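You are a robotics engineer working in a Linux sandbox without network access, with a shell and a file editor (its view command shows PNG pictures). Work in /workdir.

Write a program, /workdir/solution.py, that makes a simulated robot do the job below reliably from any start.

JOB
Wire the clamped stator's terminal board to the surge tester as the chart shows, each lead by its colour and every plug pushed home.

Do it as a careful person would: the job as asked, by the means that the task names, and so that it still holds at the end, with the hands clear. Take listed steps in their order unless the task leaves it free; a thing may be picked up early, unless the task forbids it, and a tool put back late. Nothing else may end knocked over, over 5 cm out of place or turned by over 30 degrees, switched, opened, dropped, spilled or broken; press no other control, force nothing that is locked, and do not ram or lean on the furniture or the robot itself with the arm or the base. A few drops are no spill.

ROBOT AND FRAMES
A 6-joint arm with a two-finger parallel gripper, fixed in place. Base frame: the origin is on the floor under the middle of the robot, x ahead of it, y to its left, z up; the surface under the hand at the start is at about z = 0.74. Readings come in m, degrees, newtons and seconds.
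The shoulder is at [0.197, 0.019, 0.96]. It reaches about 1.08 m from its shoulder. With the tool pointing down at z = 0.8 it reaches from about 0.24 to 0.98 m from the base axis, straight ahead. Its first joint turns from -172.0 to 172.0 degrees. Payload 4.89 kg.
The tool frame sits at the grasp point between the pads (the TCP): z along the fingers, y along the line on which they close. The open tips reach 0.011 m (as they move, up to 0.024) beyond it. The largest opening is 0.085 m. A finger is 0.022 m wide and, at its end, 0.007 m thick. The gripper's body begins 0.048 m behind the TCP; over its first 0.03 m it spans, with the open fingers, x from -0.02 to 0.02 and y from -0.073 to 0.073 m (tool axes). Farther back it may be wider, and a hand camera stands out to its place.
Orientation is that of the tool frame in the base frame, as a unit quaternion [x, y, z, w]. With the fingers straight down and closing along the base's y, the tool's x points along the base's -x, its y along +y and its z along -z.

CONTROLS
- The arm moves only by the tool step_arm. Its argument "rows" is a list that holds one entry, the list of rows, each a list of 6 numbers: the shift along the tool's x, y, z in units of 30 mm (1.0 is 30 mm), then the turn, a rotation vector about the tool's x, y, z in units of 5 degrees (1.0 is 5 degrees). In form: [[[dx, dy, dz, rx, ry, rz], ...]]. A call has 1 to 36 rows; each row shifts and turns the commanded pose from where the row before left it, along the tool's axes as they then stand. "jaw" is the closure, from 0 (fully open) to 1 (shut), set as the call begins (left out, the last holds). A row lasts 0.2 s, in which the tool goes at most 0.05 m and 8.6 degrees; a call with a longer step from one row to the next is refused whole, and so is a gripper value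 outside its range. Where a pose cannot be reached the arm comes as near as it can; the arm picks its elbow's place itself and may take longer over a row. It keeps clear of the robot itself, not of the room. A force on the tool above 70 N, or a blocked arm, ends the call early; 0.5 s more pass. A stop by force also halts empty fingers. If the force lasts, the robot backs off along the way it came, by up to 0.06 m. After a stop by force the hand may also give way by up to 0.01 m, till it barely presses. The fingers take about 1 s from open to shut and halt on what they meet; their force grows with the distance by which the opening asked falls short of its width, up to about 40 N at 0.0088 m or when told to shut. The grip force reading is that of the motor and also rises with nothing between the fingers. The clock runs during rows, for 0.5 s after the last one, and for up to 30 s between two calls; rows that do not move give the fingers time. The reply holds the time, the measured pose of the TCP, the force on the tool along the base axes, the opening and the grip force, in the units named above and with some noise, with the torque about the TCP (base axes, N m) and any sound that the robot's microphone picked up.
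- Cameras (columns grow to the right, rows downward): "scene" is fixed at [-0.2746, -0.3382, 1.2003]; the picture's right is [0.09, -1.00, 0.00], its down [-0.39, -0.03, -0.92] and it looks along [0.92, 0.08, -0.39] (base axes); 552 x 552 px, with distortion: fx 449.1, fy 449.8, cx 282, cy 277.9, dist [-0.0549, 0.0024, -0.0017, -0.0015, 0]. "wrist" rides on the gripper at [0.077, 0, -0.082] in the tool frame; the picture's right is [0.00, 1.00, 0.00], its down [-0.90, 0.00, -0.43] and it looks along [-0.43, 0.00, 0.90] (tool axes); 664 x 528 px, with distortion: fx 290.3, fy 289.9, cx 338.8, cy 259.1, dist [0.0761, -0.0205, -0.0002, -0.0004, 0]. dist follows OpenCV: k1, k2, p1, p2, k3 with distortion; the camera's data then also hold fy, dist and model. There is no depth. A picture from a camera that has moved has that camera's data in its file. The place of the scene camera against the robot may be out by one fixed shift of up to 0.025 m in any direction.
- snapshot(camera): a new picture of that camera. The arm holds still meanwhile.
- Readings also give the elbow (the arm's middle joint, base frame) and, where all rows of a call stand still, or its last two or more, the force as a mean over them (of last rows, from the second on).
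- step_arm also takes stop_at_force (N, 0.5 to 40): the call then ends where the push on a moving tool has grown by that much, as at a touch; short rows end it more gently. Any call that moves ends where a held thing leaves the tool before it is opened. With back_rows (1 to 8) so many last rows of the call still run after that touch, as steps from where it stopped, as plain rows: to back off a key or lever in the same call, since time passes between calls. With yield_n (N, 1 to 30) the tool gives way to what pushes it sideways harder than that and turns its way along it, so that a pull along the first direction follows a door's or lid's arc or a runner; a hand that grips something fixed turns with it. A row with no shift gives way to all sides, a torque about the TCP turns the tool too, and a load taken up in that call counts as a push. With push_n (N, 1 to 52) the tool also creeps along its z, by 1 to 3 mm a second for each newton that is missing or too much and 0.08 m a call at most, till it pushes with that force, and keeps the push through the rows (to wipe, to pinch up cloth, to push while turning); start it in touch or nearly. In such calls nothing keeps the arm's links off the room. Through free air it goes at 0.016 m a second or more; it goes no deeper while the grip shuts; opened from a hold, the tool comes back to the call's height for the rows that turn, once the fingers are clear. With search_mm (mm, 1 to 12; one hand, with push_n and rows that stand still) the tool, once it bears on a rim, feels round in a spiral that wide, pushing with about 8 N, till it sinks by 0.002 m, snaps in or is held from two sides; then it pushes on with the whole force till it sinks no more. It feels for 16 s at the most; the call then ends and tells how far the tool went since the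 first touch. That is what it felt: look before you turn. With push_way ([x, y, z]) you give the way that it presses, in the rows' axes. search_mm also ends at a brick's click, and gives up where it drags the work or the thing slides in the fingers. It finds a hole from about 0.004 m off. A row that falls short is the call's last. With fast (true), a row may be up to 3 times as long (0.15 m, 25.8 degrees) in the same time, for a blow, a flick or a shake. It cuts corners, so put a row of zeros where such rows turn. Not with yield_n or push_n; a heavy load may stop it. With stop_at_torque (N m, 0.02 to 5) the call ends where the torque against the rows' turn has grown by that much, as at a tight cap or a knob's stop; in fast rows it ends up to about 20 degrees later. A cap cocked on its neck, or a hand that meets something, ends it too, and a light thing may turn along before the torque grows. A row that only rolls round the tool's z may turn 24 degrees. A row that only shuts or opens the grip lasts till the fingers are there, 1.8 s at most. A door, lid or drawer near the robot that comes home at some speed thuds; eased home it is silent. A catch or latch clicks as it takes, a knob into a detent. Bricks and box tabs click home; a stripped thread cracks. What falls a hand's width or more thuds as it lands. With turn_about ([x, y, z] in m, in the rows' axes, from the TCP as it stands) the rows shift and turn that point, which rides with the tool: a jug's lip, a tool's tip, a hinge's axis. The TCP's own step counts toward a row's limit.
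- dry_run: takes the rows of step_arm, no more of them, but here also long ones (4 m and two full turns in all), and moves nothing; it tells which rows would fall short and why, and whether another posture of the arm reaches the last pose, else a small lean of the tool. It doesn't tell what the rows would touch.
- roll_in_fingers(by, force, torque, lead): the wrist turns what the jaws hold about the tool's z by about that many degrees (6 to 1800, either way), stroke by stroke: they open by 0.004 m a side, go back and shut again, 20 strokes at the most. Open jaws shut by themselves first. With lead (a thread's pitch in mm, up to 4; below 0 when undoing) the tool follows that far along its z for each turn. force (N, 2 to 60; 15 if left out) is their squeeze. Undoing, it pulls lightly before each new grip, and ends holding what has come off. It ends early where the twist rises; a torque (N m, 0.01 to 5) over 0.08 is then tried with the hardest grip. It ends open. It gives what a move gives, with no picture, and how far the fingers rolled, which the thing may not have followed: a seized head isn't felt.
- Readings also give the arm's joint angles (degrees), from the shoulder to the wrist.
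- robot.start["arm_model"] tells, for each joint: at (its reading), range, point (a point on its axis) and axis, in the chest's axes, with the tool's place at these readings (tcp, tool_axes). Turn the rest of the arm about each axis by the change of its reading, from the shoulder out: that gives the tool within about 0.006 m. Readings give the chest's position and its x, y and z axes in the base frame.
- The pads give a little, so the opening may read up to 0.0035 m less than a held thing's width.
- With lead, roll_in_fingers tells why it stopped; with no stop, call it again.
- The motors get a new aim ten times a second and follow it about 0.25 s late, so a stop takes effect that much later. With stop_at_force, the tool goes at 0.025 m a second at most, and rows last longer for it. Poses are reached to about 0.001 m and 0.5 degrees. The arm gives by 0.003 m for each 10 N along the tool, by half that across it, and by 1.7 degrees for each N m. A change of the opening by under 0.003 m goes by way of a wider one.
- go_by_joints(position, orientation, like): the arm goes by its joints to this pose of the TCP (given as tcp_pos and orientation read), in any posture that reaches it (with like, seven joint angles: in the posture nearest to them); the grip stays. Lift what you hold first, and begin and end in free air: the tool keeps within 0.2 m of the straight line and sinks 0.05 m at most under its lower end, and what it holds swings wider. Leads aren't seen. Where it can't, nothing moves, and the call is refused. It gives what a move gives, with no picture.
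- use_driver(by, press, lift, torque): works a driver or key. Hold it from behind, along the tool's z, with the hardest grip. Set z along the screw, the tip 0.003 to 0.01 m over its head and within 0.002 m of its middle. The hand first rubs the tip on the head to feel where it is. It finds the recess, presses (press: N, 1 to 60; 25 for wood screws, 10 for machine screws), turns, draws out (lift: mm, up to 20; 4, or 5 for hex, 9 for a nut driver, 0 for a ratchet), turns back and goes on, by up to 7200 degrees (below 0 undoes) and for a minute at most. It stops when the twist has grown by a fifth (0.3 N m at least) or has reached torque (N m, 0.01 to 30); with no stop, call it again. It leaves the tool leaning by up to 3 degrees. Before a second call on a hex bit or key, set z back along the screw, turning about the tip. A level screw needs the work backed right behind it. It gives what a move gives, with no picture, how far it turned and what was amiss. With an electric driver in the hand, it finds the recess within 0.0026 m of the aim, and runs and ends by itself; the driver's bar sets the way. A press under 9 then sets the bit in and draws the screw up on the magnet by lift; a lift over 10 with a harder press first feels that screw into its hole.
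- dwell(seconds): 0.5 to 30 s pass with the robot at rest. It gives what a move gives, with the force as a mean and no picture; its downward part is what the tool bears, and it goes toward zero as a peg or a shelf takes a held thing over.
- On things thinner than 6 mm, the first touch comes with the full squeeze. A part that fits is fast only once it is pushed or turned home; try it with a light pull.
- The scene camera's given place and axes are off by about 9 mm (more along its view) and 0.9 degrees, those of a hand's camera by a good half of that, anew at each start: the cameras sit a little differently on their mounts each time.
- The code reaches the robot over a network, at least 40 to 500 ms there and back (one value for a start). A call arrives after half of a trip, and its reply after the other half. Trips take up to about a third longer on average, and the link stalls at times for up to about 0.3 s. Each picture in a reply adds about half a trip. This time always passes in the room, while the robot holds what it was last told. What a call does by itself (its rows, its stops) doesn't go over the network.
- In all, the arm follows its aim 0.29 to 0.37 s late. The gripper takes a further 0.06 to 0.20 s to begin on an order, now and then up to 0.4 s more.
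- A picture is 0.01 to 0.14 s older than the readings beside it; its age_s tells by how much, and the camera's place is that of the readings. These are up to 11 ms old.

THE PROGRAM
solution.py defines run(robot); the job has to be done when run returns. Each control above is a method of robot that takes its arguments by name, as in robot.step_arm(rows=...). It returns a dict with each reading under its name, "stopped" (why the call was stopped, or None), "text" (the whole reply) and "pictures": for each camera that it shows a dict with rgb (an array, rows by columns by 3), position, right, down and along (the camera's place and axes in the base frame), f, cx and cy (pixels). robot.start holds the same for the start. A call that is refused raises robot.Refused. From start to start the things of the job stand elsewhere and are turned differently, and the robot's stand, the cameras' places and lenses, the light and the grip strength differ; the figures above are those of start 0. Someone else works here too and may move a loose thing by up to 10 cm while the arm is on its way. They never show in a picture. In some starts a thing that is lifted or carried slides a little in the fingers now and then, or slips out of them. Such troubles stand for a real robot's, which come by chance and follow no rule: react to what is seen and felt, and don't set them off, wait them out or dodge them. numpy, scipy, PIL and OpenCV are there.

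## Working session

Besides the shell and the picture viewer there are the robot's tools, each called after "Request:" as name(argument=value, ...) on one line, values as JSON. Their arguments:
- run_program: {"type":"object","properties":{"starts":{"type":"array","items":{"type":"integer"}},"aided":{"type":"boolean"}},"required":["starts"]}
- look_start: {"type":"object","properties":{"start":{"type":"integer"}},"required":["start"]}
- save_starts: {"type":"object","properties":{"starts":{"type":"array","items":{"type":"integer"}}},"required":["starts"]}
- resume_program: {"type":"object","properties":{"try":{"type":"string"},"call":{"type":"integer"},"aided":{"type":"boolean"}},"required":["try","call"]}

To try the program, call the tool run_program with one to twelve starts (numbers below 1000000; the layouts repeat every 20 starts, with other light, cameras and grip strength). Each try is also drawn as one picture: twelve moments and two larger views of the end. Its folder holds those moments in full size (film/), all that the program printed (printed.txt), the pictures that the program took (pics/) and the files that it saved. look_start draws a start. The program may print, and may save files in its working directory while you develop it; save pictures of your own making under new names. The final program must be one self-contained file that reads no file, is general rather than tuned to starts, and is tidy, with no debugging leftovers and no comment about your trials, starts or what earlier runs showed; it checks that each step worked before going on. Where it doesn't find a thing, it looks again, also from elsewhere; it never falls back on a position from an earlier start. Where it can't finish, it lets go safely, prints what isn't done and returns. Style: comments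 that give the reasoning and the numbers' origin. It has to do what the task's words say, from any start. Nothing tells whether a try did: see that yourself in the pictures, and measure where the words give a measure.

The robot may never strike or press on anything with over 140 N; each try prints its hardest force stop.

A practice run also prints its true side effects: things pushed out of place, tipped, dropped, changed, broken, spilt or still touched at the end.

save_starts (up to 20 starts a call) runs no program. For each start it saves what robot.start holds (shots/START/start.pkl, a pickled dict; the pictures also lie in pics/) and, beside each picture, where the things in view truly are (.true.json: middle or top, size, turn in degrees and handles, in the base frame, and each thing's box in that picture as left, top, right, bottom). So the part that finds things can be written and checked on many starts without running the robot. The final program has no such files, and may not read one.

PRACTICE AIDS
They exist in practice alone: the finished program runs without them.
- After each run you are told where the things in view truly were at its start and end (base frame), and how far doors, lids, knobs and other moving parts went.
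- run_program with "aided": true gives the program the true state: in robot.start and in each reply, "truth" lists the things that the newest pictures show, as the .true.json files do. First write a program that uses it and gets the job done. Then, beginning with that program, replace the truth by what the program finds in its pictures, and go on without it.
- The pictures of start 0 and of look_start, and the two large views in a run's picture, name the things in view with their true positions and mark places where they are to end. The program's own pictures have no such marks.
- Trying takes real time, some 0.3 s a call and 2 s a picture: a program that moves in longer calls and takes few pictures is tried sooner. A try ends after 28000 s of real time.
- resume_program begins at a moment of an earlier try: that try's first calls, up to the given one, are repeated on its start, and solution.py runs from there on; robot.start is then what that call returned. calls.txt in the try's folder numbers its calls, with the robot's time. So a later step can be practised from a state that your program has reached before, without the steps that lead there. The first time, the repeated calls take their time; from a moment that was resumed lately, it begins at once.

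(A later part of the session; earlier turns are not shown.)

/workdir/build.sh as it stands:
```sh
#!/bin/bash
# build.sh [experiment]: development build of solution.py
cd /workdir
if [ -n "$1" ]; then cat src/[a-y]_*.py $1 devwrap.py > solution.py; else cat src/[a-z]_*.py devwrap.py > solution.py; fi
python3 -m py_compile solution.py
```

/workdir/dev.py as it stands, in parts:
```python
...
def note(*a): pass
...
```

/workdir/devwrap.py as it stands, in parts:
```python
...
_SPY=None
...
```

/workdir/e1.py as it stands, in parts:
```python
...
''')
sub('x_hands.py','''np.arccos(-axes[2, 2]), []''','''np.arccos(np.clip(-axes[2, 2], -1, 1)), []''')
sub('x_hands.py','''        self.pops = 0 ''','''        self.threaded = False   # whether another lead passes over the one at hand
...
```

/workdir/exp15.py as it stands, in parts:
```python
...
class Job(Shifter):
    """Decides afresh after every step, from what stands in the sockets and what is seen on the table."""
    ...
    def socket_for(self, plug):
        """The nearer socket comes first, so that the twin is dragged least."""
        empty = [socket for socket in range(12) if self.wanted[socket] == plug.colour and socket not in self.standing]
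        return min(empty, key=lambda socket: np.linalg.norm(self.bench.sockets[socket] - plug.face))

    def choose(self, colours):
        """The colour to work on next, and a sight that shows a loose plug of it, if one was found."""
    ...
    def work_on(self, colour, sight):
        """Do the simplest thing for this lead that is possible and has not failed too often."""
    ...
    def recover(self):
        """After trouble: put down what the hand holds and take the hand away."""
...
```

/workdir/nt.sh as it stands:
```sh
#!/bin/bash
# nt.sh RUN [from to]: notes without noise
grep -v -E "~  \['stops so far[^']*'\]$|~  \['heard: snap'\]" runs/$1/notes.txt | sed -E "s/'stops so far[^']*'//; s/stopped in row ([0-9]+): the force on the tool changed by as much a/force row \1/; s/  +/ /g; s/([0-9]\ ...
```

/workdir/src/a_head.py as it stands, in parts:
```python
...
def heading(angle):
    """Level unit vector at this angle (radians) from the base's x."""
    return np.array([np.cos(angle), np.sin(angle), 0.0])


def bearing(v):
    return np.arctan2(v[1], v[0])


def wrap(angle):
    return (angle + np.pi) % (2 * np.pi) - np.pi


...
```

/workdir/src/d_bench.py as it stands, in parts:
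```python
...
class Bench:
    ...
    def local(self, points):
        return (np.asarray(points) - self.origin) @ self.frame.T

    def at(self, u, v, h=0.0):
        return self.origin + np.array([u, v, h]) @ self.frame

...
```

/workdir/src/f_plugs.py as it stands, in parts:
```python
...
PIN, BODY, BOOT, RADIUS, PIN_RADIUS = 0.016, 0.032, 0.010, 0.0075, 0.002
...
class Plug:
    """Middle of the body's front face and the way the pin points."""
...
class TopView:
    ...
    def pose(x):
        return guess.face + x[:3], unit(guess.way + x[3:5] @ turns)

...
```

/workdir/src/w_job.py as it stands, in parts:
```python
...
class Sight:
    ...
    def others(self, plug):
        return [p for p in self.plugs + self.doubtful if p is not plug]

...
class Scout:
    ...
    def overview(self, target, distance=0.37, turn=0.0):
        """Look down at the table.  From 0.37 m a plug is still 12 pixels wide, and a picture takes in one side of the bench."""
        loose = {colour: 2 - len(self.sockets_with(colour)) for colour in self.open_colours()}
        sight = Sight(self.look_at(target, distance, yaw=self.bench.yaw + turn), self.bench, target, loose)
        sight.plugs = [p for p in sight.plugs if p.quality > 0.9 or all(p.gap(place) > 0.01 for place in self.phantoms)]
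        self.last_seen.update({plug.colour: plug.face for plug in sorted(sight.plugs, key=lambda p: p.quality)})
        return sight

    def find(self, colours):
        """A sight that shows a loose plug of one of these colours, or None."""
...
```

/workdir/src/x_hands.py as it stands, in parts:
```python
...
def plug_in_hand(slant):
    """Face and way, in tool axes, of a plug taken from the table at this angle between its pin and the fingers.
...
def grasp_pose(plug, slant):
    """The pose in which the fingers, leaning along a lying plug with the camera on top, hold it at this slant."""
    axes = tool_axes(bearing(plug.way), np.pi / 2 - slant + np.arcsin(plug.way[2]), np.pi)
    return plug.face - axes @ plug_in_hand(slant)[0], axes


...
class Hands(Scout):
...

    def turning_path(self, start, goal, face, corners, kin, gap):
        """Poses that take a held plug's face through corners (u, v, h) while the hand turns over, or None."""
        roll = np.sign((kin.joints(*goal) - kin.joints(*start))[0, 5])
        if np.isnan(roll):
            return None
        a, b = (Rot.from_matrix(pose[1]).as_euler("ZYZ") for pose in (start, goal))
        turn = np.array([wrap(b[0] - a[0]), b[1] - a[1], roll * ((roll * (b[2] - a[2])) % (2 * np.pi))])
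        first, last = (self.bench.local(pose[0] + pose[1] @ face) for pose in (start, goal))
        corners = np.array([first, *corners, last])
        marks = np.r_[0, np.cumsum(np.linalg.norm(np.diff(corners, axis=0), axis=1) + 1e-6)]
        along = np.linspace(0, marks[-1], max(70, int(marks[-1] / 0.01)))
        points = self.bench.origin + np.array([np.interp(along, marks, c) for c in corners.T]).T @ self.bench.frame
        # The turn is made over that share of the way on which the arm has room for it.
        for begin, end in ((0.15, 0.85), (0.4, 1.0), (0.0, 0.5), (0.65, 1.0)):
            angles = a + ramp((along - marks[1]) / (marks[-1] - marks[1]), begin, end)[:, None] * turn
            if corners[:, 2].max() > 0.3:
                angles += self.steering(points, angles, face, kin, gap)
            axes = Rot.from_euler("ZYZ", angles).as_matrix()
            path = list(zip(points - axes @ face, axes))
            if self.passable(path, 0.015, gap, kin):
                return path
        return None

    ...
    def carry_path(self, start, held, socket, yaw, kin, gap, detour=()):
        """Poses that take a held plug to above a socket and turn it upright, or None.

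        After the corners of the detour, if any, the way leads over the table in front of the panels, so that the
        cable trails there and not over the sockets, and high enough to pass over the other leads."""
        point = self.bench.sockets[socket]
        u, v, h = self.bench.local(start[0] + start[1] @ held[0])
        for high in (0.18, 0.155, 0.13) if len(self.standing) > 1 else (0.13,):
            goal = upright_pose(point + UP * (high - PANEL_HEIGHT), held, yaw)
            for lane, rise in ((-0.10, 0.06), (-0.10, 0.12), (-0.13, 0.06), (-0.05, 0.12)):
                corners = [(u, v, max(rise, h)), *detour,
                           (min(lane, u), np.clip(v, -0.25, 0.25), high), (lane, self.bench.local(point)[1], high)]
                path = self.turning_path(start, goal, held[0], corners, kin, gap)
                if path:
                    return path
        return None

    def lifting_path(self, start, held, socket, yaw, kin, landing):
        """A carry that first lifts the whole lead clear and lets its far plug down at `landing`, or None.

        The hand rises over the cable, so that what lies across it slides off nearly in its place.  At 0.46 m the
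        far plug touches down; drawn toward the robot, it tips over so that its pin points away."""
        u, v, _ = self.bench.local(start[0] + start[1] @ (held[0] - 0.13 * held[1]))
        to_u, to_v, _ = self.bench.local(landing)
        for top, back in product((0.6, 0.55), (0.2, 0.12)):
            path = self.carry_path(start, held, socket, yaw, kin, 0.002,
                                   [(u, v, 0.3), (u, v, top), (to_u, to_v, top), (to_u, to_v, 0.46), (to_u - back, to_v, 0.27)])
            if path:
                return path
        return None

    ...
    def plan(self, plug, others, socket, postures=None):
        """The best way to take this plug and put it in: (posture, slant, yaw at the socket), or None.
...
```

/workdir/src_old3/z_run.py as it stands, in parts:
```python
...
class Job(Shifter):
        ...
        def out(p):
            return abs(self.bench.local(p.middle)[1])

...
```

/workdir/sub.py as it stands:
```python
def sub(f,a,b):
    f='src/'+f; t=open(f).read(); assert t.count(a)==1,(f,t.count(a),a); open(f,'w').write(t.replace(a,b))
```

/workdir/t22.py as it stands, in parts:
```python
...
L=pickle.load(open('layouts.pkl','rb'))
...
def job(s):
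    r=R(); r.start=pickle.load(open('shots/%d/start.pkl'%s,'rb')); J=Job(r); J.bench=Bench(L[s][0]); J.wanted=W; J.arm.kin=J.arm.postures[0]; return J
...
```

Request:
run_program(starts=[110,121,208], aided=true)

```text
start 110: the program ran to its end; ended at 164 s after 68 calls; force stops 0; side effects: none; picture: runs/025_start110/film.png
truly, at the start (base frame, m): red test lead middle [0.81, -0.013, 0.743]; red plug middle [0.927, -0.068, 0.747], turned -102.0 degrees; red plug middle [0.918, -0.104, 0.747], turned -102.0 degrees; yellow test lead middle [0.311, -0.316, 0.743]; yellow plug middle [0.44, -0.371, 0.747], turned -121.0 degrees; yellow plug middle [0.42, -0.404, 0.747], turned -121.0 degrees; blue test lead middle [0.603, 0.104, 0.743]; blue plug middle [0.723, 0.032, 0.747], turned -129.0 degrees; blue plug middle [0.699, 0.003, 0.747], turned -129.0 degrees; black test lead middle [0.249, -0.548, 0.743]; black plug middle [0.389, -0.565, 0.747], turned -105.0 degrees; black plug middle [0.379, -0.602, 0.747], turned -105.0 degrees; white test lead middle [0.871, 0.127, 0.743]; white plug middle [0.974, 0.032, 0.747], turned -140.0 degrees; white plug middle [0.945, 0.007, 0.747], turned -140.0 degrees; green test lead middle [0.335, -0.405, 0.743]
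truly, at the end (base frame, m): red test lead middle [0.809, -0.02, 0.743]; red plug middle [0.929, -0.069, 0.748], turned -95.0 degrees; red plug middle [0.919, -0.105, 0.748], turned -101.0 degrees; yellow test lead middle [0.311, -0.316, 0.743]; yellow plug middle [0.44, -0.371, 0.747], turned -121.0 degrees; yellow plug middle [0.42, -0.404, 0.747], turned -121.0 degrees; blue test lead middle [0.598, 0.033, 0.786]; blue plug middle [0.56, -0.096, 0.793], turned 93.0 degrees; blue plug middle [0.772, 0.063, 0.748], turned 79.0 degrees; black test lead middle [0.249, -0.548, 0.743]; black plug middle [0.389, -0.565, 0.747], turned -105.0 degrees; black plug middle [0.379, -0.602, 0.747], turned -105.0 degrees; white test lead middle [0.871, 0.127, 0.743]; white plug middle [0.974, 0.032, 0.747], turned -140.0 degrees; white plug middle [0.945, 0.007, 0.747], turned -140.0 degrees; green test lead middle [0.335, -0.405, 0.743]
Not done: socket 1 of the terminal board lacks its green plug
Not done: socket 2 of the terminal board lacks its black plug
Not done: socket 3 of the terminal board lacks its white plug
Not done: socket 4 of the terminal board lacks its red plug
Not done: socket 5 of the terminal board lacks its yellow plug
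Not done: socket 1 of the tester lacks its red plug
Not done: socket 2 of the tester lacks its yellow plug
Not done: socket 3 of the tester lacks its blue plug
Not done: socket 4 of the tester lacks its black plug
Not done: socket 5 of the tester lacks its white plug
Not done: socket 6 of the tester lacks its green plug

start 121: the program ran to its end; ended at 175 s after 69 calls; force stops 0; side effects: none; picture: runs/025_start121/film.png
truly, at the start (base frame, m): red test lead middle [0.848, 0.123, 0.743]; red plug middle [0.965, 0.046, 0.747], turned -131.0 degrees; red plug middle [0.94, 0.017, 0.747], turned -131.0 degrees; yellow test lead middle [0.477, -0.312, 0.743]; yellow plug middle [0.595, -0.388, 0.747], turned -131.0 degrees; yellow plug middle [0.57, -0.417, 0.747], turned -131.0 degrees; blue test lead middle [0.874, 0.012, 0.743]; blue plug middle [0.992, -0.064, 0.747], turned -131.0 degrees; blue plug middle [0.967, -0.093, 0.747], turned -131.0 degrees; black test lead middle [0.389, -0.41, 0.746]; black plug middle [0.446, -0.537, 0.748], turned 19.0 degrees; black plug middle [0.398, -0.547, 0.748], turned 2.0 degrees; white test lead middle [1.034, 0.107, 0.743]; white plug middle [1.117, -0.006, 0.747], turned -152.0 degrees; white plug middle [1.083, -0.024, 0.747], turned -152.0 degrees; green test lead middle [0.372, -0.436, 0.747]
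truly, at the end (base frame, m): red test lead middle [0.848, 0.123, 0.743]; red plug middle [0.965, 0.046, 0.747], turned -131.0 degrees; red plug middle [0.94, 0.017, 0.747], turned -131.0 degrees; yellow test lead middle [0.477, -0.312, 0.743]; yellow plug middle [0.595, -0.388, 0.747], turned -131.0 degrees; yellow plug middle [0.57, -0.417, 0.747], turned -131.0 degrees; blue test lead middle [0.629, 0.017, 0.722]; blue plug middle [0.6, 0.063, 0.507], turned -33.0 degrees; blue plug middle [0.702, -0.095, 0.793], turned 105.0 degrees; black test lead middle [0.389, -0.41, 0.746]; black plug middle [0.446, -0.537, 0.748], turned 19.0 degrees; black plug middle [0.398, -0.547, 0.748], turned 2.0 degrees; white test lead middle [1.034, 0.107, 0.743]; white plug middle [1.117, -0.006, 0.747], turned -152.0 degrees; white plug middle [1.083, -0.024, 0.747], turned -152.0 degrees; green test lead middle [0.372, -0.436, 0.747]
Not done: socket 1 of the terminal board lacks its green plug
Not done: socket 2 of the terminal board lacks its black plug
Not done: socket 3 of the terminal board lacks its white plug
Not done: socket 4 of the terminal board lacks its red plug
Not done: socket 5 of the terminal board lacks its yellow plug
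Not done: socket 1 of the tester lacks its red plug
Not done: socket 2 of the tester lacks its yellow plug
Not done: socket 3 of the tester lacks its blue plug
Not done: socket 4 of the tester lacks its black plug
Not done: socket 5 of the tester lacks its white plug
Not done: socket 6 of the tester lacks its green plug

start 208: the program ran to its end; ended at 118 s after 46 calls; force stops 0; side effects: none; picture: runs/025_start208/film.png
truly, at the start (base frame, m): red test lead middle [0.851, -0.001, 0.743]; red plug middle [0.988, -0.03, 0.747], turned -110.0 degrees; red plug middle [0.975, -0.066, 0.747], turned -110.0 degrees; yellow test lead middle [0.41, -0.301, 0.743]; yellow plug middle [0.529, -0.375, 0.747], turned -130.0 degrees; yellow plug middle [0.505, -0.405, 0.747], turned -130.0 degrees; blue test lead middle [0.771, -0.016, 0.744]; blue plug middle [0.893, -0.069, 0.747], turned -108.0 degrees; blue plug middle [0.881, -0.106, 0.747], turned -108.0 degrees; black test lead middle [0.414, -0.426, 0.743]; black plug middle [0.522, -0.516, 0.747], turned -138.0 degrees; black plug middle [0.494, -0.542, 0.747], turned -138.0 degrees; white test lead middle [0.909, 0.179, 0.743]; white plug middle [1.01, 0.081, 0.747], turned -142.0 degrees; white plug middle [0.98, 0.058, 0.747], turned -142.0 degrees; green test lead middle [0.293, -0.294, 0.743]
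truly, at the end (base frame, m): red test lead middle [0.851, -0.001, 0.743]; red plug middle [0.988, -0.03, 0.747], turned -110.0 degrees; red plug middle [0.975, -0.066, 0.747], turned -110.0 degrees; yellow test lead middle [0.41, -0.301, 0.743]; yellow plug middle [0.529, -0.375, 0.747], turned -130.0 degrees; yellow plug middle [0.505, -0.405, 0.747], turned -130.0 degrees; blue test lead middle [0.623, 0.008, 0.809]; blue plug middle [0.632, -0.096, 0.793], turned 99.0 degrees; blue plug middle [0.765, -0.023, 0.748], turned 62.0 degrees; black test lead middle [0.414, -0.426, 0.743]; black plug middle [0.522, -0.516, 0.747], turned -138.0 degrees; black plug middle [0.494, -0.542, 0.747], turned -138.0 degrees; white test lead middle [0.909, 0.179, 0.743]; white plug middle [1.01, 0.081, 0.747], turned -142.0 degrees; white plug middle [0.98, 0.058, 0.747], turned -142.0 degrees; green test lead middle [0.293, -0.294, 0.743]
Not done: socket 1 of the terminal board lacks its green plug
Not done: socket 2 of the terminal board lacks its black plug
Not done: socket 3 of the terminal board lacks its white plug
Not done: socket 4 of the terminal board lacks its red plug
Not done: socket 5 of the terminal board lacks its yellow plug
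Not done: socket 1 of the tester lacks its red plug
Not done: socket 2 of the tester lacks its yellow plug
Not done: socket 3 of the tester lacks its blue plug
Not done: socket 4 of the tester lacks its black plug
Not done: socket 5 of the tester lacks its white plug
Not done: socket 6 of the tester lacks its green plug
```

```bash
cd /workdir; for s in 110 121 208; do echo == $s; ./nt.sh 025_start$s 18 | sed 's/array//g'; done
```

```text
== 110
[18 p8 t40.0] seen red 1.00 2.9, red 1.00 4.1, blu 1.00 2.2, blu 1.00 3.3, whi 1.00 4.3, whi 1.00 3.9, []
[20 p9 t44.5] == blue 5 connect 2 0
[20 p9 t44.5] == blue 5 connect 2 0
[20 p9 t44.5] plan -1 30.0 50.0 [0.011 0.255 0.007]
[22 p10 t49.4] near 1.0 [-0.636 -0.133 0.384] 0.005
[25 p10 t55.5] grip 0.014 [ 0.03 0. -0.01]
[25 p10 t55.5] lift [0.06 0.36 0.007] True
[27 p11 t61.4] way [-0.021 0.251 0.121] [0.99 0.12 0.03] [('blu', ([-0.033, 0.249, 0.121]), 90), ('blu', ([0.003, 0.213, 0.008]), 90)]
[29 p12 t67.5] way [-0.082 0.242 0.235] [0.99 0.12 0.03] [('blu', ([-0.094, 0.24 , 0.235]), 90), ('blu', ([0.004, 0.207, 0.008]), 90)]
[31 p13 t73.7] way [-0.119 0.238 0.358] [ 1. 0.06 -0.01] [('blu', ([-0.131, 0.237, 0.358]), 87), ('blu', ([-0.048, 0.202, 0.011]), 70)]
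[33 p14 t79.5] way [-0.12 0.238 0.479] [ 0.99 -0.03 -0.12] [('blu', ([-0.132, 0.239, 0.481]), 81), ('blu', ([-0.188, 0.236, 0.04 ]), 4)]
[35 p15 t85.2] way [-0.119 0.24 0.602] [ 0.99 0.05 -0.1 ] [('blu', ([-0.13 , 0.239, 0.604]), 83), ('blu', ([-0.198, 0.24 , 0.161]), 2)]
[37 p16 t90.9] way [-0.019 0.307 0.603] [ 0.98 -0.11 -0.18] [('blu', ([-0.03 , 0.308, 0.605]), 79), ('blu', ([-0.096, 0.325, 0.166]), 2)]
[39 p17 t96.3] way [0.059 0.359 0.574] [ 0.94 0.03 -0.34] [('blu', ([0.048, 0.359, 0.578]), 69), ('blu', ([-0.017, 0.368, 0.148]), 3)]
[41 p18 t101.8] way [0.055 0.357 0.454] [ 0.82 -0.08 -0.57] [('blu', ([0.045, 0.358, 0.461]), 55), ('blu', ([-0.019, 0.379, 0.043]), 2)]
[43 p19 t107.1] way [-0.033 0.359 0.373] [ 0.56 -0.12 -0.82] [('blu', ([-0.04 , 0.361, 0.383]), 35), ('blu', ([-0.054, 0.385, 0.023]), 39)]
[45 p20 t112.5] way [-0.122 0.359 0.288] [ 0.33 -0.12 -0.94] [('blu', ([-0.125, 0.36 , 0.3 ]), 21), ('blu', ([-0.193, 0.449, 0.014]), 63)]
[47 p21 t118.1] way [-0.119 0.303 0.199] [ 0.14 -0.08 -0.99] [('blu', ([-0.12 , 0.304, 0.211]), 10), ('blu', ([0.007, 0.315, 0.008]), 90)]
[49 p22 t123.7] way [-0.099 0.217 0.131] [-0.01 -0.02 -1. ] [('blu', ([-0.099, 0.217, 0.143]), 1), ('blu', ([0.009, 0.315, 0.008]), 90)]
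[51 p23 t129.5] way [-0.101 0.094 0.13 ] [-0.01 -0.02 -1. ] [('blu', ([-0.1 , 0.094, 0.142]), 0), ('blu', ([0.012, 0.311, 0.008]), 90)]
[53 p24 t134.8] way [-0.026 0.049 0.13 ] [-0.01 -0.02 -1. ] [('blu', ([-0.025, 0.05 , 0.142]), 1), ('blu', ([0.012, 0.311, 0.008]), 90)]
[56 p26 t136.5] held [0.005 0. 0.038] [0.499 0. 0.866] -1.718 -0.7 -0.1
[59 p26 t143.7] in [0. 0. 0.] [-0.644 -0.077 5.849] [0.11 0.54 3.88]
[60 p26 t146.3] home [ 0.1 -0.1 -0.850] [-0.11 0.24 15.83] 1
[62 p26 t149.1] flat 0.0 [ 2.59 1.29 -0.03]
[67 p27 t159.2] after [('blu', ([-0.026, 0.048, 0.053]), 93.0), ('blu', ([0.012, 0.311, 0.008]), 79.0)]
[68 p27 t164.3] end
== 121
[18 p8 t41.9] seen red 1.00 3.0, red 1.00 3.3, blu 1.00 2.4, blu 1.00 3.6, whi 1.00 3.7, whi 1.00 4.1, []
[20 p9 t47.6] == blue 5 connect 2 0
[20 p9 t47.6] plan -1 30.0 50.0 [0.172 0.238 0.007]
[22 p10 t53.4] near 1.0 [ 0.000 -0.002 0.094] 0.005
[25 p10 t60.0] grip 0.014 [0.12 0.06 1.54]
[25 p10 t60.0] lift [0.06 0.39 0.007] True
[27 p11 t66.1] way [0.172 0.239 0.119] [1. 0.07 0.03] [('blu', ([0.157, 0.28 , 0.008]), 90), ('blu', ([0.158, 0.238, 0.118]), 90)]
[29 p12 t72.1] way [0.103 0.235 0.218] [1. 0.07 0.03] [('blu', ([0.157, 0.285, 0.008]), 90), ('blu', ([0.089, 0.234, 0.216]), 90)]
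[31 p13 t78.2] way [0.043 0.229 0.32 ] [1. 0.07 0.03] [('blu', ([0.156, 0.29 , 0.01 ]), 79), ('blu', ([0.029, 0.228, 0.318]), 90)]
[33 p14 t84.1] way [0.044 0.228 0.44 ] [1. 0.01 0.1 ] [('blu', ([-0.128, 0.231, 0.024]), 37), ('blu', ([0.029, 0.228, 0.438]), 94)]
[35 p15 t90.0] way [0.044 0.229 0.561] [ 0.99 -0.03 0.15] [('blu', ([-0.04 , 0.237, 0.103]), 2), ('blu', ([0.03 , 0.23 , 0.559]), 98)]
[37 p16 t95.5] way [0.053 0.311 0.601] [0.97 0.2 0.13] [('blu', ([-0.031, 0.303, 0.143]), 2), ('blu', ([0.039, 0.308, 0.599]), 97)]
[39 p17 t101.1] way [0.06 0.389 0.558] [0.99 0.05 0.09] [('blu', ([-0.026, 0.404, 0.104]), 3), ('blu', ([0.045, 0.389, 0.557]), 95)]
[41 p18 t106.7] way [0.044 0.389 0.444] [ 0.95 0.11 -0.31] [('blu', ([-0.036, 0.393, 0.028]), 15), ('blu', ([0.03 , 0.389, 0.449]), 73)]
[43 p19 t112.3] way [-0.045 0.387 0.361] [ 0.73 0. -0.68] [('blu', ([-0.187, 0.41 , 0.02 ]), 49), ('blu', ([-0.056, 0.389, 0.371]), 48)]
[45 p20 t118.0] way [-0.133 0.388 0.277] [ 0.47 -0.04 -0.88] [('blu', ([-0.201, 0.446, 0.008]), 86), ('blu', ([-0.139, 0.389, 0.29 ]), 29)]
[47 p21 t123.7] way [-0.119 0.308 0.196] [ 0.17 -0.09 -0.98] [('blu', ([-0.201, 0.35 , -0.172]), 9), ('blu', ([-0.12 , 0.311, 0.21 ]), 12)]
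[49 p22 t129.7] way [-0.101 0.215 0.13 ] [-0.01 -0.03 -1. ] [('blu', ([-0.214, 0.292, -0.217]), 2), ('blu', ([-0.1 , 0.216, 0.145]), 1)]
[51 p23 t135.7] way [-0.101 0.095 0.129] [-0.02 -0.03 -1. ] [('blu', ([-0.212, 0.177, -0.217]), 2), ('blu', ([-0.1 , 0.096, 0.144]), 1)]
[53 p24 t141.4] way [-0.026 0.048 0.129] [-0.02 -0.03 -1. ] [('blu', ([-0.228, 0.111, -0.176]), 1), ('blu', ([-0.026, 0.049, 0.144]), 1)]
[56 p26 t143.5] held [0.003 0. 0.037] [ 0.497 -0. 0.867] 0.0 -1.4 -0.1
[59 p26 t150.1] ~ force row 5 []
[59 p26 t150.1] in [0. 0. 0.] [ 0.018 -0.627 16.189] [-0.7 0.4 0.6]
[60 p26 t153.2] in [0.951 0.587 0. ] [1.318 0.573 7.089] [-0.24 -3.06 4.33]
[61 p26 t156.0] home [-0.5 -0.1 0.089] [-0.42 -1.84 16.12] 1
[63 p26 t158.9] flat 0.0 [-0.39 -0.07 -2.38]
[68 p27 t169.6] after [('blu', ([-0.211, 0.089, -0.233]), -33.0), ('blu', ([-0.027, 0.049, 0.053]), 105.0)]
[69 p27 t175.1] end
== 208
[20 p9 t45.9] seen red 1.00 12.1, red 1.00 12.5, blu 1.00 2.2, blu 1.00 3.3, whi 1.00 4.0, whi 1.00 4.4, []
[22 p10 t51.3] == blue 5 connect 2 0
[22 p10 t51.3] == blue 5 connect 2 0
[22 p10 t51.3] plan -1 40.0 50.0 [0.151 0.258 0.007]
[24 p11 t57.3] near 1.0 [0.041 0.281 0.141] 0.008
[27 p11 t64.0] grip 0.014 [ 0.01 -0.2 0.04]
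[27 p11 t64.0] lift [0.09 0.33 0.007] False
[31 p13 t83.2] held [0.007 0. 0.035] [0.644 0. 0.764] 3.437 0.0 0.1
[34 p13 t89.8] ~ force row 5 []
[34 p13 t89.8] in [0. 0. 0.] [-0.866 0.051 15.938] [-0.5 0.6 1.3]
[35 p13 t91.8] ~ force row 6 []
[35 p13 t91.8] in [0.996 0.084 0. ] [ 2.633 -1.648 15.838] [-0.3 0.3 0.8]
[36 p13 t94.1] ~ force row 7 []
[36 p13 t94.1] stick 13.338
[37 p13 t96.1] in [0.996 0.084 0. ] [0.733 0.651 6.238] [0.21 3.98 4.34]
[38 p13 t98.9] home [-0.2 -0.1 -0.261] [-0.93 6.47 16.94] 1
[40 p13 t101.7] flat 0.2 [-1.59 2.81 -2.14]
[45 p14 t112.6] after [('blu', ([-0.025, 0.05 , 0.053]), 99.0), ('blu', ([0.017, 0.196, 0.008]), 62.0)]
[46 p14 t118.0] end
```

```bash
cd /workdir && grep -l "lifting_path\|haul_paths" t*.py; for f in $(grep -l "lifting_path\|haul_paths" t*.py | tail -2); do echo "--- $f"; cat $f; done; cat lib.py | head -40
```

```text
t22.py
t37.py
t38.py
--- t37.py
from t22 import *
from multiprocessing import Pool
def one(s):
    J=job(s); b=J.bench; out=[]; t=time.time()
    for T in L[s][1]:
        if not T['name'].endswith('plug'): continue
        col=T['name'].split()[0]; way=heading(np.radians(T['yaw']-90))
        if way@b.away<0: way=-way
        c=np.array(T['centre']); c[2]=b.table+RADIUS; p=Plug(col,c+way*0.0125,way); sock=J.socket_for(p); pl=J.plan(p,[],sock)
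        if not pl: out.append(col[:3]+':np'); continue
        kin,slant,yaw=pl; u,v,_=b.local(p.middle)
        path=J.lifting_path(grasp_pose(p,slant),plug_in_hand(slant),sock,yaw,kin,b.at(0.15,np.sign(v)*np.clip(abs(v),0.3,0.42)))
        out.append(col[:3]+(':%d %.2f'%(kin.sense,max(q[0][2] for q in path)-b.table) if path else ':%d --'%kin.sense))
    return '%d '%s+' | '.join(out)+' %.0f'%(time.time()-t)
for r in Pool(2).map(one,range(20)): print(r)
--- t38.py
from t22 import *
import t22
for s,want in ((14,'blue'),(1,'red'),(0,'green'),(16,'yellow'),(13,'black')):
    J=job(s); b=J.bench
    for T in L[s][1]:
        if not T['name'].endswith('plug'): continue
        col=T['name'].split()[0]; way=heading(np.radians(T['yaw']-90))
        if col!=want: continue
        if way@b.away<0: way=-way
        c=np.array(T['centre']); c[2]=b.table+RADIUS; p=Plug(col,c+way*0.0125,way); sock=J.socket_for(p); pl=J.plan(p,[],sock)
        if not pl: continue
        kin,slant,yaw=pl; u,v,_=b.local(p.middle)
        rec=[]
        op=J.passable
        def spy(path,opening,gap,kin=None):
            q=kin.joints(np.array([p for p,_ in path]),np.array([R for _,R in path]))
            cl=J.clearance(path,opening,kin); bad=np.flatnonzero(cl<=gap)
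            if len(bad):
                k=bad[0]; rec.append((len(bad),k,len(path),np.round(b.local(path[k][0]),2),np.round(np.degrees(q[k])),round(cl[k],3), np.round(np.degrees(q[max(k-1,0)]))))
            return op(path,opening,gap,kin)
        J.passable=spy
        path=J.lifting_path(grasp_pose(p,slant),plug_in_hand(slant),sock,yaw,kin,b.at(0.15,np.sign(v)*np.clip(abs(v),0.3,0.42)))
        J.passable=op
        print(s,col,np.round([u,v],2),'base',np.round(b.local(J.base),2),bool(path),np.round(np.degrees([slant,yaw-b.yaw])))
        if not path:
            for r in sorted(rec,key=lambda r:r[0])[:2]: print('    ',r)
print(np.degrees(J.arm.kin.limits))
import json, numpy as np, cv2
class Cam:
    def __init__(s,d,rgb=None):
        s.p=np.array(d['position'],float); s.R=np.array([d['right'],d['down'],d['along']],float)
        s.K=np.array([[d['f'],0,d['cx']],[0,d.get('fy',d['f']),d['cy']],[0,0,1]]); s.D=np.array(d['dist'],float); s.rgb=rgb
    def ray(s,uv):
        n=cv2.undistortPoints(np.array(uv,float).reshape(-1,1,2),s.K,s.D).reshape(-1,2)
        r=np.c_[n,np.ones(len(n))]@s.R
        return r/np.linalg.norm(r,axis=1)[:,None]
    def plane(s,uv,z):
        r=s.ray(uv); return s.p+r*((z-s.p[2])/r[:,2])[:,None]
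    def proj(s,P):
        q=(np.array(P,float).reshape(-1,3)-s.p)@s.R.T
        return cv2.projectPoints(q,np.zeros(3),np.zeros(3),s.K,s.D)[0].reshape(-1,2)
def load(stem):
    return Cam(json.load(open(stem+'.json')),cv2.imread(stem+'.png')[:,:,::-1].copy())
def tri(obs):
    A=np.zeros((3,3));b=np.zeros(3)
    for c,uv in obs:
        r=c.ray([uv])[0];M=np.eye(3)-np.outer(r,r);A+=M;b+=M@c.p
    P=np.linalg.solve(A,b)
    return P,[np.round(c.proj(P)[0]-uv,1) for c,uv in obs]
```

```bash
cd /workdir && cat t22.py | head -30; python3 - <<'E'
from sub import sub
sub('x_hands.py','''    def turning_path(self, start, goal, face, corners, kin, gap):
        """Poses that take a held plug's face through corners (u, v, h) while the hand turns over, or None."""''','''    def turning_path(self, start, goal, face, corners, kin, gap, level=1):
        """Poses that take a held plug's face through corners (u, v, h), or None.  After `level` of them the hand turns over."""''')
sub('x_hands.py','(along - marks[1]) / (marks[-1] - marks[1])','(along - marks[level]) / (marks[-1] - marks[level])')
sub('x_hands.py','path = self.turning_path(start, goal, held[0], corners, kin, gap)','path = self.turning_path(start, goal, held[0], corners, kin, gap, 1 + len(detour))')
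sub('x_hands.py','''        for top, back in product((0.6, 0.55), (0.2, 0.12)):
            path = self.carry_path(start, held, socket, yaw, kin, 0.002,
                                   [(u, v, 0.3), (u, v, top), (to_u, to_v, top), (to_u, to_v, 0.46), (to_u - back, to_v, 0.27)])
''','''        for ahead, top in product((0.085, 0.04, 0), (0.6, 0.54)):
            to = to_u + ahead
            path = self.carry_path(start, held, socket, yaw, kin, 0.002,
                                   [(u, v, 0.3), (u, v, top), (to, to_v, top), (to, to_v, 0.48), (to - 0.13, to_v, 0.42), (to - 0.22, to_v, 0.25)])
''')
E
cat > t57.py <<'E'
from t22 import *
from multiprocessing import Pool
def one(s):
    J=job(s); b=J.bench; out=[]; t=time.time(); done=set()
    for T in L[s][1]:
        if not T['name'].endswith('plug'): continue
        col=T['name'].split()[0]; way=heading(np.radians(T['yaw']-90))
        if col in done: continue
        if way@b.away<0: way=-way
        c=np.array(T['centre']); c[2]=b.table+RADIUS; p=Plug(col,c+way*0.0125,way); sock=J.socket_for(p); pl=J.plan(p,[],sock)
        if not pl: continue
        done.add(col)
        kin,slant,yaw=pl; u,v,_=b.local(p.middle); r=''
        for lu in (0.06,0.12):
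            path=J.lifting_path(grasp_pose(p,slant),plug_in_hand(slant),sock,yaw,kin,b.at(lu,np.sign(v)*np.clip(abs(v),0.3,0.42)))
            r+=' %.2f'%max(b.local(q[0]+q[1]@plug_in_hand(slant)[0])[0] for q in path[len(path)//3:]) if path else ' ----'
        out.append(col[:3]+'%+d'%kin.sense+r)
    return '%2d '%s+' | '.join(out)+' %.0f'%(time.time()-t)
for r in Pool(2).map(one,range(20)): print(r)
E
time python3 t57.py
```

```text
from dev import *
import pickle,time,sys
exec(open('src/z_run.py').read())
L=pickle.load(open('layouts.pkl','rb'))
W=['green','black','white','red','yellow','blue','red','yellow','blue','black','white','green']
class R: pass
def job(s):
    r=R(); r.start=pickle.load(open('shots/%d/start.pkl'%s,'rb')); J=Job(r); J.bench=Bench(L[s][0]); J.wanted=W; J.arm.kin=J.arm.postures[0]; return J
if __name__=='__main__':
  for s in (13,14,17,9,1,0):
    J=job(s); out=[]; t=time.time()
    for k in (0,1,2,4,7,8,10,11):
        J.standing={i:W[i] for i in range(12) if W[i]!=W[k] or i==k}
        p=J.haul_paths(k)
        out.append('-' if not p else '%d:%.2f,%.0f,%.2f'%(p[0].sense,*J.bench.local(p[2][0][0])[:2]*[1,4],max(q[0][2] for q in p[2])-0.74))
    print(s,' '.join(out),round(time.time()-t,1),flush=True)
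 0 red-1 0.15 0.21 | yel-1 0.14 0.20 | blu-1 0.15 0.21 | bla-1 0.14 0.20 | whi+1 0.15 0.21 | gre-1 0.14 0.20 4
 1 red-1 0.15 0.20 | yel-1 0.14 0.21 | blu-1 0.14 0.20 | bla-1 0.15 0.21 3
 2 red-1 0.14 0.21 | yel-1 0.14 0.20 | blu-1 0.15 0.20 | bla-1 0.14 0.21 | whi+1 0.14 0.21 8
 3 red-1 0.15 0.20 | yel-1 0.14 0.20 | blu-1 0.15 0.21 | bla-1 0.15 0.21 | whi+1 0.14 0.21 2
 4 red-1 0.14 0.21 | yel-1 0.15 0.21 | blu-1 0.15 0.21 | bla-1 0.15 0.20 | whi+1 0.14 0.16 11
 5 red-1 0.15 0.20 | yel-1 0.14 0.20 | blu-1 0.15 0.16 | bla-1 0.14 0.20 | whi+1 0.15 0.16 14
 6 red+1 0.15 0.20 | yel-1 0.15 0.20 | blu-1 0.15 0.21 | bla-1 0.14 0.20 | whi+1 0.15 0.21 5
 7 red-1 0.14 0.21 | yel-1 0.15 0.21 | blu-1 0.14 0.21 | bla-1 0.14 0.21 | whi+1 0.15 0.20 2
 8 red-1 0.14 0.16 | blu-1 0.15 0.21 | bla-1 0.14 0.21 | whi+1 0.15 0.21 11
 9 red-1 0.14 0.21 | yel-1 0.14 0.21 | blu-1 0.15 0.21 | whi+1 0.14 0.21 3
10 red-1 0.15 0.21 | yel-1 0.14 0.20 | blu-1 0.15 0.21 | bla-1 0.14 0.20 | whi+1 0.15 0.21 9
11 red-1 0.15 0.21 | yel-1 0.14 0.21 | blu-1 0.14 0.21 | bla-1 0.15 0.21 | whi+1 0.15 0.21 5
12 red-1 0.14 0.20 | yel-1 0.14 0.20 | blu-1 0.15 0.21 | bla-1 ---- ---- | whi-1 0.15 0.20 | gre-1 0.14 0.20 6
13 red-1 0.15 0.21 | blu-1 0.15 0.21 | bla-1 0.14 0.20 | whi-1 0.15 0.21 2
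14 red-1 0.15 0.21 | yel-1 0.15 0.21 | blu-1 0.14 0.21 | bla-1 0.14 0.20 | whi-1 0.14 0.20 3
15 red+1 0.15 0.16 | yel-1 0.15 0.21 | blu-1 0.15 0.21 | bla-1 0.15 0.20 11
16 red-1 0.14 0.21 | yel-1 0.14 0.20 | blu-1 0.14 0.20 | bla-1 0.14 0.20 | whi-1 0.15 0.20 3
17 red-1 0.14 0.21 | blu-1 0.14 0.21 | whi+1 0.14 0.21 2
18 red-1 0.15 0.21 | blu-1 0.14 0.20 | bla-1 0.15 0.21 | whi-1 0.14 0.20 | gre-1 0.14 0.20 4
19 blu-1 0.15 0.21 | bla-1 0.14 0.20 | gre-1 0.14 0.20 1
real	0m59.628s
user	1m35.053s
sys	0m13.187s
```

```bash
cd /workdir && cat > exp15_tail.py <<'E'

_carry=Job.carry
def _twin(self):
    b=self.bench
    self.robot.snapshot(camera='scene')
    T=sorted([t for t in _SPY.truth if t['name']==self._col+' plug' and np.linalg.norm(t['centre']-self._ref())>0.04],key=lambda t:-np.linalg.norm(t['centre']-self._ref()))[:1]
    return [(b.local(t['centre']).round(2),t['tilt'],round(np.degrees(wrap(np.radians(t['yaw']+90)-b.yaw)))) for t in T]
def carry(self,path,step=0.03,settle=2,wary=False):
    b=self.bench
    H=np.array([b.local(p[0])[2] for p in path])
    if H.max()<0.4: return _carry(self,path,step,settle,wary)
    k=np.flatnonzero(H>0.52)[-1]
    self._ref=lambda:self.arm.pose[0]
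    for part in [np.arange(k)]+np.array_split(np.arange(k,len(path)),9):
        _carry(self,[path[i] for i in part],step,0,wary)
        R=self.arm.pose[1]
        note('way',b.local(self.arm.pose[0]+R@plug_in_hand(0.55)[0]).round(2),(b.frame@R@plug_in_hand(0.55)[1]).round(2),_twin(self))
Job.carry=carry
def wire(self):
    for cols in (['red','blue','white'],['yellow','black']):
        try:
            self.side=1 if 'red' in cols else -1
            c,s=self.choose(cols); self._col=c
            self.threaded=True
            self.work_on(c,s)
            self.overview(self.bench.at(0.05,0.33*self.side))
            b=self.bench
            note('after',[(b.local(t['centre']).round(2),round(np.degrees(wrap(np.radians(t['yaw']+90)-b.yaw)))) for t in _SPY.truth if t['name']==c+' plug'])
            s=self.find([c])
            for p in s.plugs if s else []:
                if p.colour==c: note('twin',b.local(p.middle).round(2),round(np.degrees(wrap(bearing(p.way)-b.yaw))),bool(self.plan(p,s.others(p),self.socket_for(p))))
        except Trouble as t:
            note('trouble',t); self.recover()
    self.wanted=[]
Job.wire=wire
E
cat src/z_run.py exp15_tail.py > exp15.py && ./build.sh exp15.py
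```

```text
(no output)
```

Request:
run_program(starts=[110,121,208,116,115], aided=true)

```text
start 110: the program ran to its end; ended at 400 s after 139 calls; force stops 0; side effects: none; picture: runs/026_start110/film.png
truly, at the start (base frame, m): red test lead middle [0.81, -0.013, 0.743]; red plug middle [0.927, -0.068, 0.747], turned -102.0 degrees; red plug middle [0.918, -0.104, 0.747], turned -102.0 degrees; yellow test lead middle [0.311, -0.316, 0.743]; yellow plug middle [0.44, -0.371, 0.747], turned -121.0 degrees; yellow plug middle [0.42, -0.404, 0.747], turned -121.0 degrees; blue test lead middle [0.603, 0.104, 0.743]; blue plug middle [0.723, 0.032, 0.747], turned -129.0 degrees; blue plug middle [0.699, 0.003, 0.747], turned -129.0 degrees; black test lead middle [0.249, -0.548, 0.743]; black plug middle [0.389, -0.565, 0.747], turned -105.0 degrees; black plug middle [0.379, -0.602, 0.747], turned -105.0 degrees; white test lead middle [0.871, 0.127, 0.743]; white plug middle [0.974, 0.032, 0.747], turned -140.0 degrees; white plug middle [0.945, 0.007, 0.747], turned -140.0 degrees; green test lead middle [0.335, -0.405, 0.743]
truly, at the end (base frame, m): red test lead middle [0.81, -0.013, 0.743]; red plug middle [0.927, -0.068, 0.747], turned -102.0 degrees; red plug middle [0.918, -0.104, 0.747], turned -102.0 degrees; yellow test lead middle [0.365, -0.145, 0.76]; yellow plug middle [0.497, -0.233, 0.793], turned -7.0 degrees; yellow plug middle [0.286, -0.085, 0.573], turned 114.0 degrees; blue test lead middle [0.493, 0.023, 0.723]; blue plug middle [0.56, -0.096, 0.793], turned 95.0 degrees; blue plug middle [0.46, 0.062, 0.508], turned 124.0 degrees; black test lead middle [0.249, -0.548, 0.743]; black plug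 middle [0.389, -0.565, 0.747], turned -105.0 degrees; black plug middle [0.379, -0.602, 0.747], turned -105.0 degrees; white test lead middle [0.871, 0.127, 0.743]; white plug middle [0.974, 0.032, 0.747], turned -140.0 degrees; white plug middle [0.945, 0.007, 0.747], turned -140.0 degrees; green test lead middle [0.335, -0.405, 0.743]
Not done: no lead is wired

start 121: the program ran to its end; ended at 331 s after 108 calls; force stops 0; side effects: none; picture: runs/026_start121/film.png
truly, at the start (base frame, m): red test lead middle [0.848, 0.123, 0.743]; red plug middle [0.965, 0.046, 0.747], turned -131.0 degrees; red plug middle [0.94, 0.017, 0.747], turned -131.0 degrees; yellow test lead middle [0.477, -0.312, 0.743]; yellow plug middle [0.595, -0.388, 0.747], turned -131.0 degrees; yellow plug middle [0.57, -0.417, 0.747], turned -131.0 degrees; blue test lead middle [0.874, 0.012, 0.743]; blue plug middle [0.992, -0.064, 0.747], turned -131.0 degrees; blue plug middle [0.967, -0.093, 0.747], turned -131.0 degrees; black test lead middle [0.389, -0.41, 0.746]; black plug middle [0.446, -0.537, 0.748], turned 19.0 degrees; black plug middle [0.398, -0.547, 0.748], turned 2.0 degrees; white test lead middle [1.034, 0.107, 0.743]; white plug middle [1.117, -0.006, 0.747], turned -152.0 degrees; white plug middle [1.083, -0.024, 0.747], turned -152.0 degrees; green test lead middle [0.372, -0.436, 0.747]
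truly, at the end (base frame, m): red test lead middle [0.848, 0.123, 0.743]; red plug middle [0.965, 0.046, 0.748], turned -131.0 degrees; red plug middle [0.94, 0.017, 0.747], turned -131.0 degrees; yellow test lead middle [0.507, -0.24, 0.776]; yellow plug middle [0.639, -0.233, 0.793], turned -2.0 degrees; yellow plug middle [0.411, -0.392, 0.748], turned -175.0 degrees; blue test lead middle [0.777, 0.027, 0.777]; blue plug middle [0.967, 0.094, 0.748], turned -83.0 degrees; blue plug middle [0.702, -0.096, 0.793], turned 104.0 degrees; black test lead middle [0.39, -0.411, 0.748]; black plug middle [0.448, -0.538, 0.748], turned 21.0 degrees; black plug middle [0.398, -0.548, 0.748], turned 1.0 degrees; white test lead middle [1.035, 0.107, 0.743]; white plug middle [1.117, -0.006, 0.747], turned -152.0 degrees; white plug middle [1.083, -0.024, 0.748], turned -152.0 degrees; green test lead middle [0.372, -0.437, 0.749]
Not done: no lead is wired

start 208: the program ran to its end; ended at 414 s after 139 calls; force stops 0; side effects: none; picture: runs/026_start208/film.png
truly, at the start (base frame, m): red test lead middle [0.851, -0.001, 0.743]; red plug middle [0.988, -0.03, 0.747], turned -110.0 degrees; red plug middle [0.975, -0.066, 0.747], turned -110.0 degrees; yellow test lead middle [0.41, -0.301, 0.743]; yellow plug middle [0.529, -0.375, 0.747], turned -130.0 degrees; yellow plug middle [0.505, -0.405, 0.747], turned -130.0 degrees; blue test lead middle [0.771, -0.016, 0.744]; blue plug middle [0.893, -0.069, 0.747], turned -108.0 degrees; blue plug middle [0.881, -0.106, 0.747], turned -108.0 degrees; black test lead middle [0.414, -0.426, 0.743]; black plug middle [0.522, -0.516, 0.747], turned -138.0 degrees; black plug middle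 [0.494, -0.542, 0.747], turned -138.0 degrees; white test lead middle [0.909, 0.179, 0.743]; white plug middle [1.01, 0.081, 0.747], turned -142.0 degrees; white plug middle [0.98, 0.058, 0.747], turned -142.0 degrees; green test lead middle [0.293, -0.294, 0.743]
truly, at the end (base frame, m): red test lead middle [0.848, 0.001, 0.743]; red plug middle [0.981, -0.027, 0.748], turned -114.0 degrees; red plug middle [0.975, -0.066, 0.747], turned -110.0 degrees; yellow test lead middle [0.423, -0.305, 0.779]; yellow plug middle [0.568, -0.233, 0.793], turned -14.0 degrees; yellow plug middle [0.235, -0.419, 0.748], turned 112.0 degrees; blue test lead middle [0.736, 0.002, 0.869]; blue plug middle [0.632, -0.096, 0.793], turned 101.0 degrees; blue plug middle [0.876, 0.022, 0.757], turned 77.0 degrees; black test lead middle [0.414, -0.426, 0.743]; black plug middle [0.522, -0.516, 0.747], turned -138.0 degrees; black plug middle [0.494, -0.542, 0.747], turned -138.0 degrees; white test lead middle [0.909, 0.179, 0.743]; white plug middle [1.01, 0.081, 0.747], turned -142.0 degrees; white plug middle [0.98, 0.058, 0.747], turned -142.0 degrees; green test lead middle [0.293, -0.294, 0.743]
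Not done: no lead is wired

start 116: the program ran to its end; ended at 328 s after 108 calls; force stops 0; side effects: none; picture: runs/026_start116/film.png
truly, at the start (base frame, m): red test lead middle [0.688, -0.219, 0.743]; red plug middle [0.807, -0.291, 0.747], turned -129.0 degrees; red plug middle [0.784, -0.321, 0.747], turned -129.0 degrees; yellow test lead middle [0.183, -0.534, 0.743]; yellow plug middle [0.314, -0.582, 0.747], turned -118.0 degrees; yellow plug middle [0.299, -0.615, 0.748], turned -118.0 degrees; blue test lead middle [0.629, -0.264, 0.743]; blue plug middle [0.736, -0.354, 0.747], turned -138.0 degrees; blue plug middle [0.708, -0.38, 0.747], turned -138.0 degrees; black test lead middle [0.278, -0.688, 0.743]; black plug middle [0.332, -0.818, 0.747], turned -165.0 degrees; black plug middle [0.295, -0.828, 0.747], turned -165.0 degrees; white test lead middle [0.699, -0.025, 0.743]; white plug middle [0.809, -0.113, 0.747], turned -136.0 degrees; white plug middle [0.781, -0.139, 0.747], turned -136.0 degrees; green test lead middle [0.257, -0.606, 0.745]
truly, at the end (base frame, m): red test lead middle [0.688, -0.219, 0.743]; red plug middle [0.808, -0.292, 0.748], turned -129.0 degrees; red plug middle [0.784, -0.321, 0.747], turned -129.0 degrees; yellow test lead middle [0.271, -0.556, 0.781]; yellow plug middle [0.391, -0.48, 0.793], turned -6.0 degrees; yellow plug middle [0.173, -0.734, 0.748], turned 154.0 degrees; blue test lead middle [0.606, -0.322, 0.786]; blue plug middle [0.455, -0.343, 0.793], turned 98.0 degrees; blue plug middle [0.785, -0.218, 0.748], turned -67.0 degrees; black test lead middle [0.277, -0.689, 0.743]; black plug middle [0.331, -0.817, 0.748], turned -165.0 degrees; black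 plug middle [0.296, -0.828, 0.748], turned -172.0 degrees; white test lead middle [0.699, -0.025, 0.743]; white plug middle [0.809, -0.113, 0.747], turned -136.0 degrees; white plug middle [0.781, -0.139, 0.747], turned -136.0 degrees; green test lead middle [0.281, -0.575, 0.743]
Not done: no lead is wired

start 115: the program ran to its end; ended at 258 s after 88 calls; force stops 0; side effects: none; picture: runs/026_start115/film.png
truly, at the start (base frame, m): red test lead middle [0.903, 0.065, 0.743]; red plug middle [1.022, -0.009, 0.747], turned -130.0 degrees; red plug middle [0.997, -0.038, 0.747], turned -130.0 degrees; yellow test lead middle [0.489, -0.211, 0.743]; yellow plug middle [0.547, -0.34, 0.747], turned -160.0 degrees; yellow plug middle [0.51, -0.347, 0.747], turned -164.0 degrees; blue test lead middle [0.867, -0.02, 0.743]; blue plug middle [0.98, -0.099, 0.747], turned -127.0 degrees; blue plug middle [0.957, -0.129, 0.747], turned -127.0 degrees; black test lead middle [0.233, -0.399, 0.743]; black plug middle [0.37, -0.427, 0.747], turned -110.0 degrees; black plug middle [0.357, -0.463, 0.747], turned -110.0 degrees; white test lead middle [1.005, 0.05, 0.743]; white plug middle [1.121, -0.029, 0.747], turned -132.0 degrees; white plug middle [1.095, -0.058, 0.747], turned -132.0 degrees; green test lead middle [0.473, -0.32, 0.743]
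truly, at the end (base frame, m): red test lead middle [0.902, 0.065, 0.743]; red plug middle [1.022, -0.008, 0.748], turned -126.0 degrees; red plug middle [0.997, -0.038, 0.747], turned -130.0 degrees; yellow test lead middle [0.502, -0.234, 0.743]; yellow plug middle [0.55, -0.385, 0.747], turned -162.0 degrees; yellow plug middle [0.51, -0.348, 0.748], turned -164.0 degrees; blue test lead middle [0.774, 0.02, 0.794]; blue plug middle [0.702, -0.095, 0.793], turned 96.0 degrees; blue plug middle [0.959, 0.065, 0.751], turned 74.0 degrees; black test lead middle [0.233, -0.399, 0.743]; black plug middle [0.37, -0.427, 0.747], turned -110.0 degrees; black plug middle [0.357, -0.463, 0.747], turned -110.0 degrees; white test lead middle [1.006, 0.05, 0.743]; white plug middle [1.121, -0.029, 0.747], turned -132.0 degrees; white plug middle [1.096, -0.058, 0.747], turned -133.0 degrees; green test lead middle [0.473, -0.32, 0.743]
Not done: no lead is wired
```

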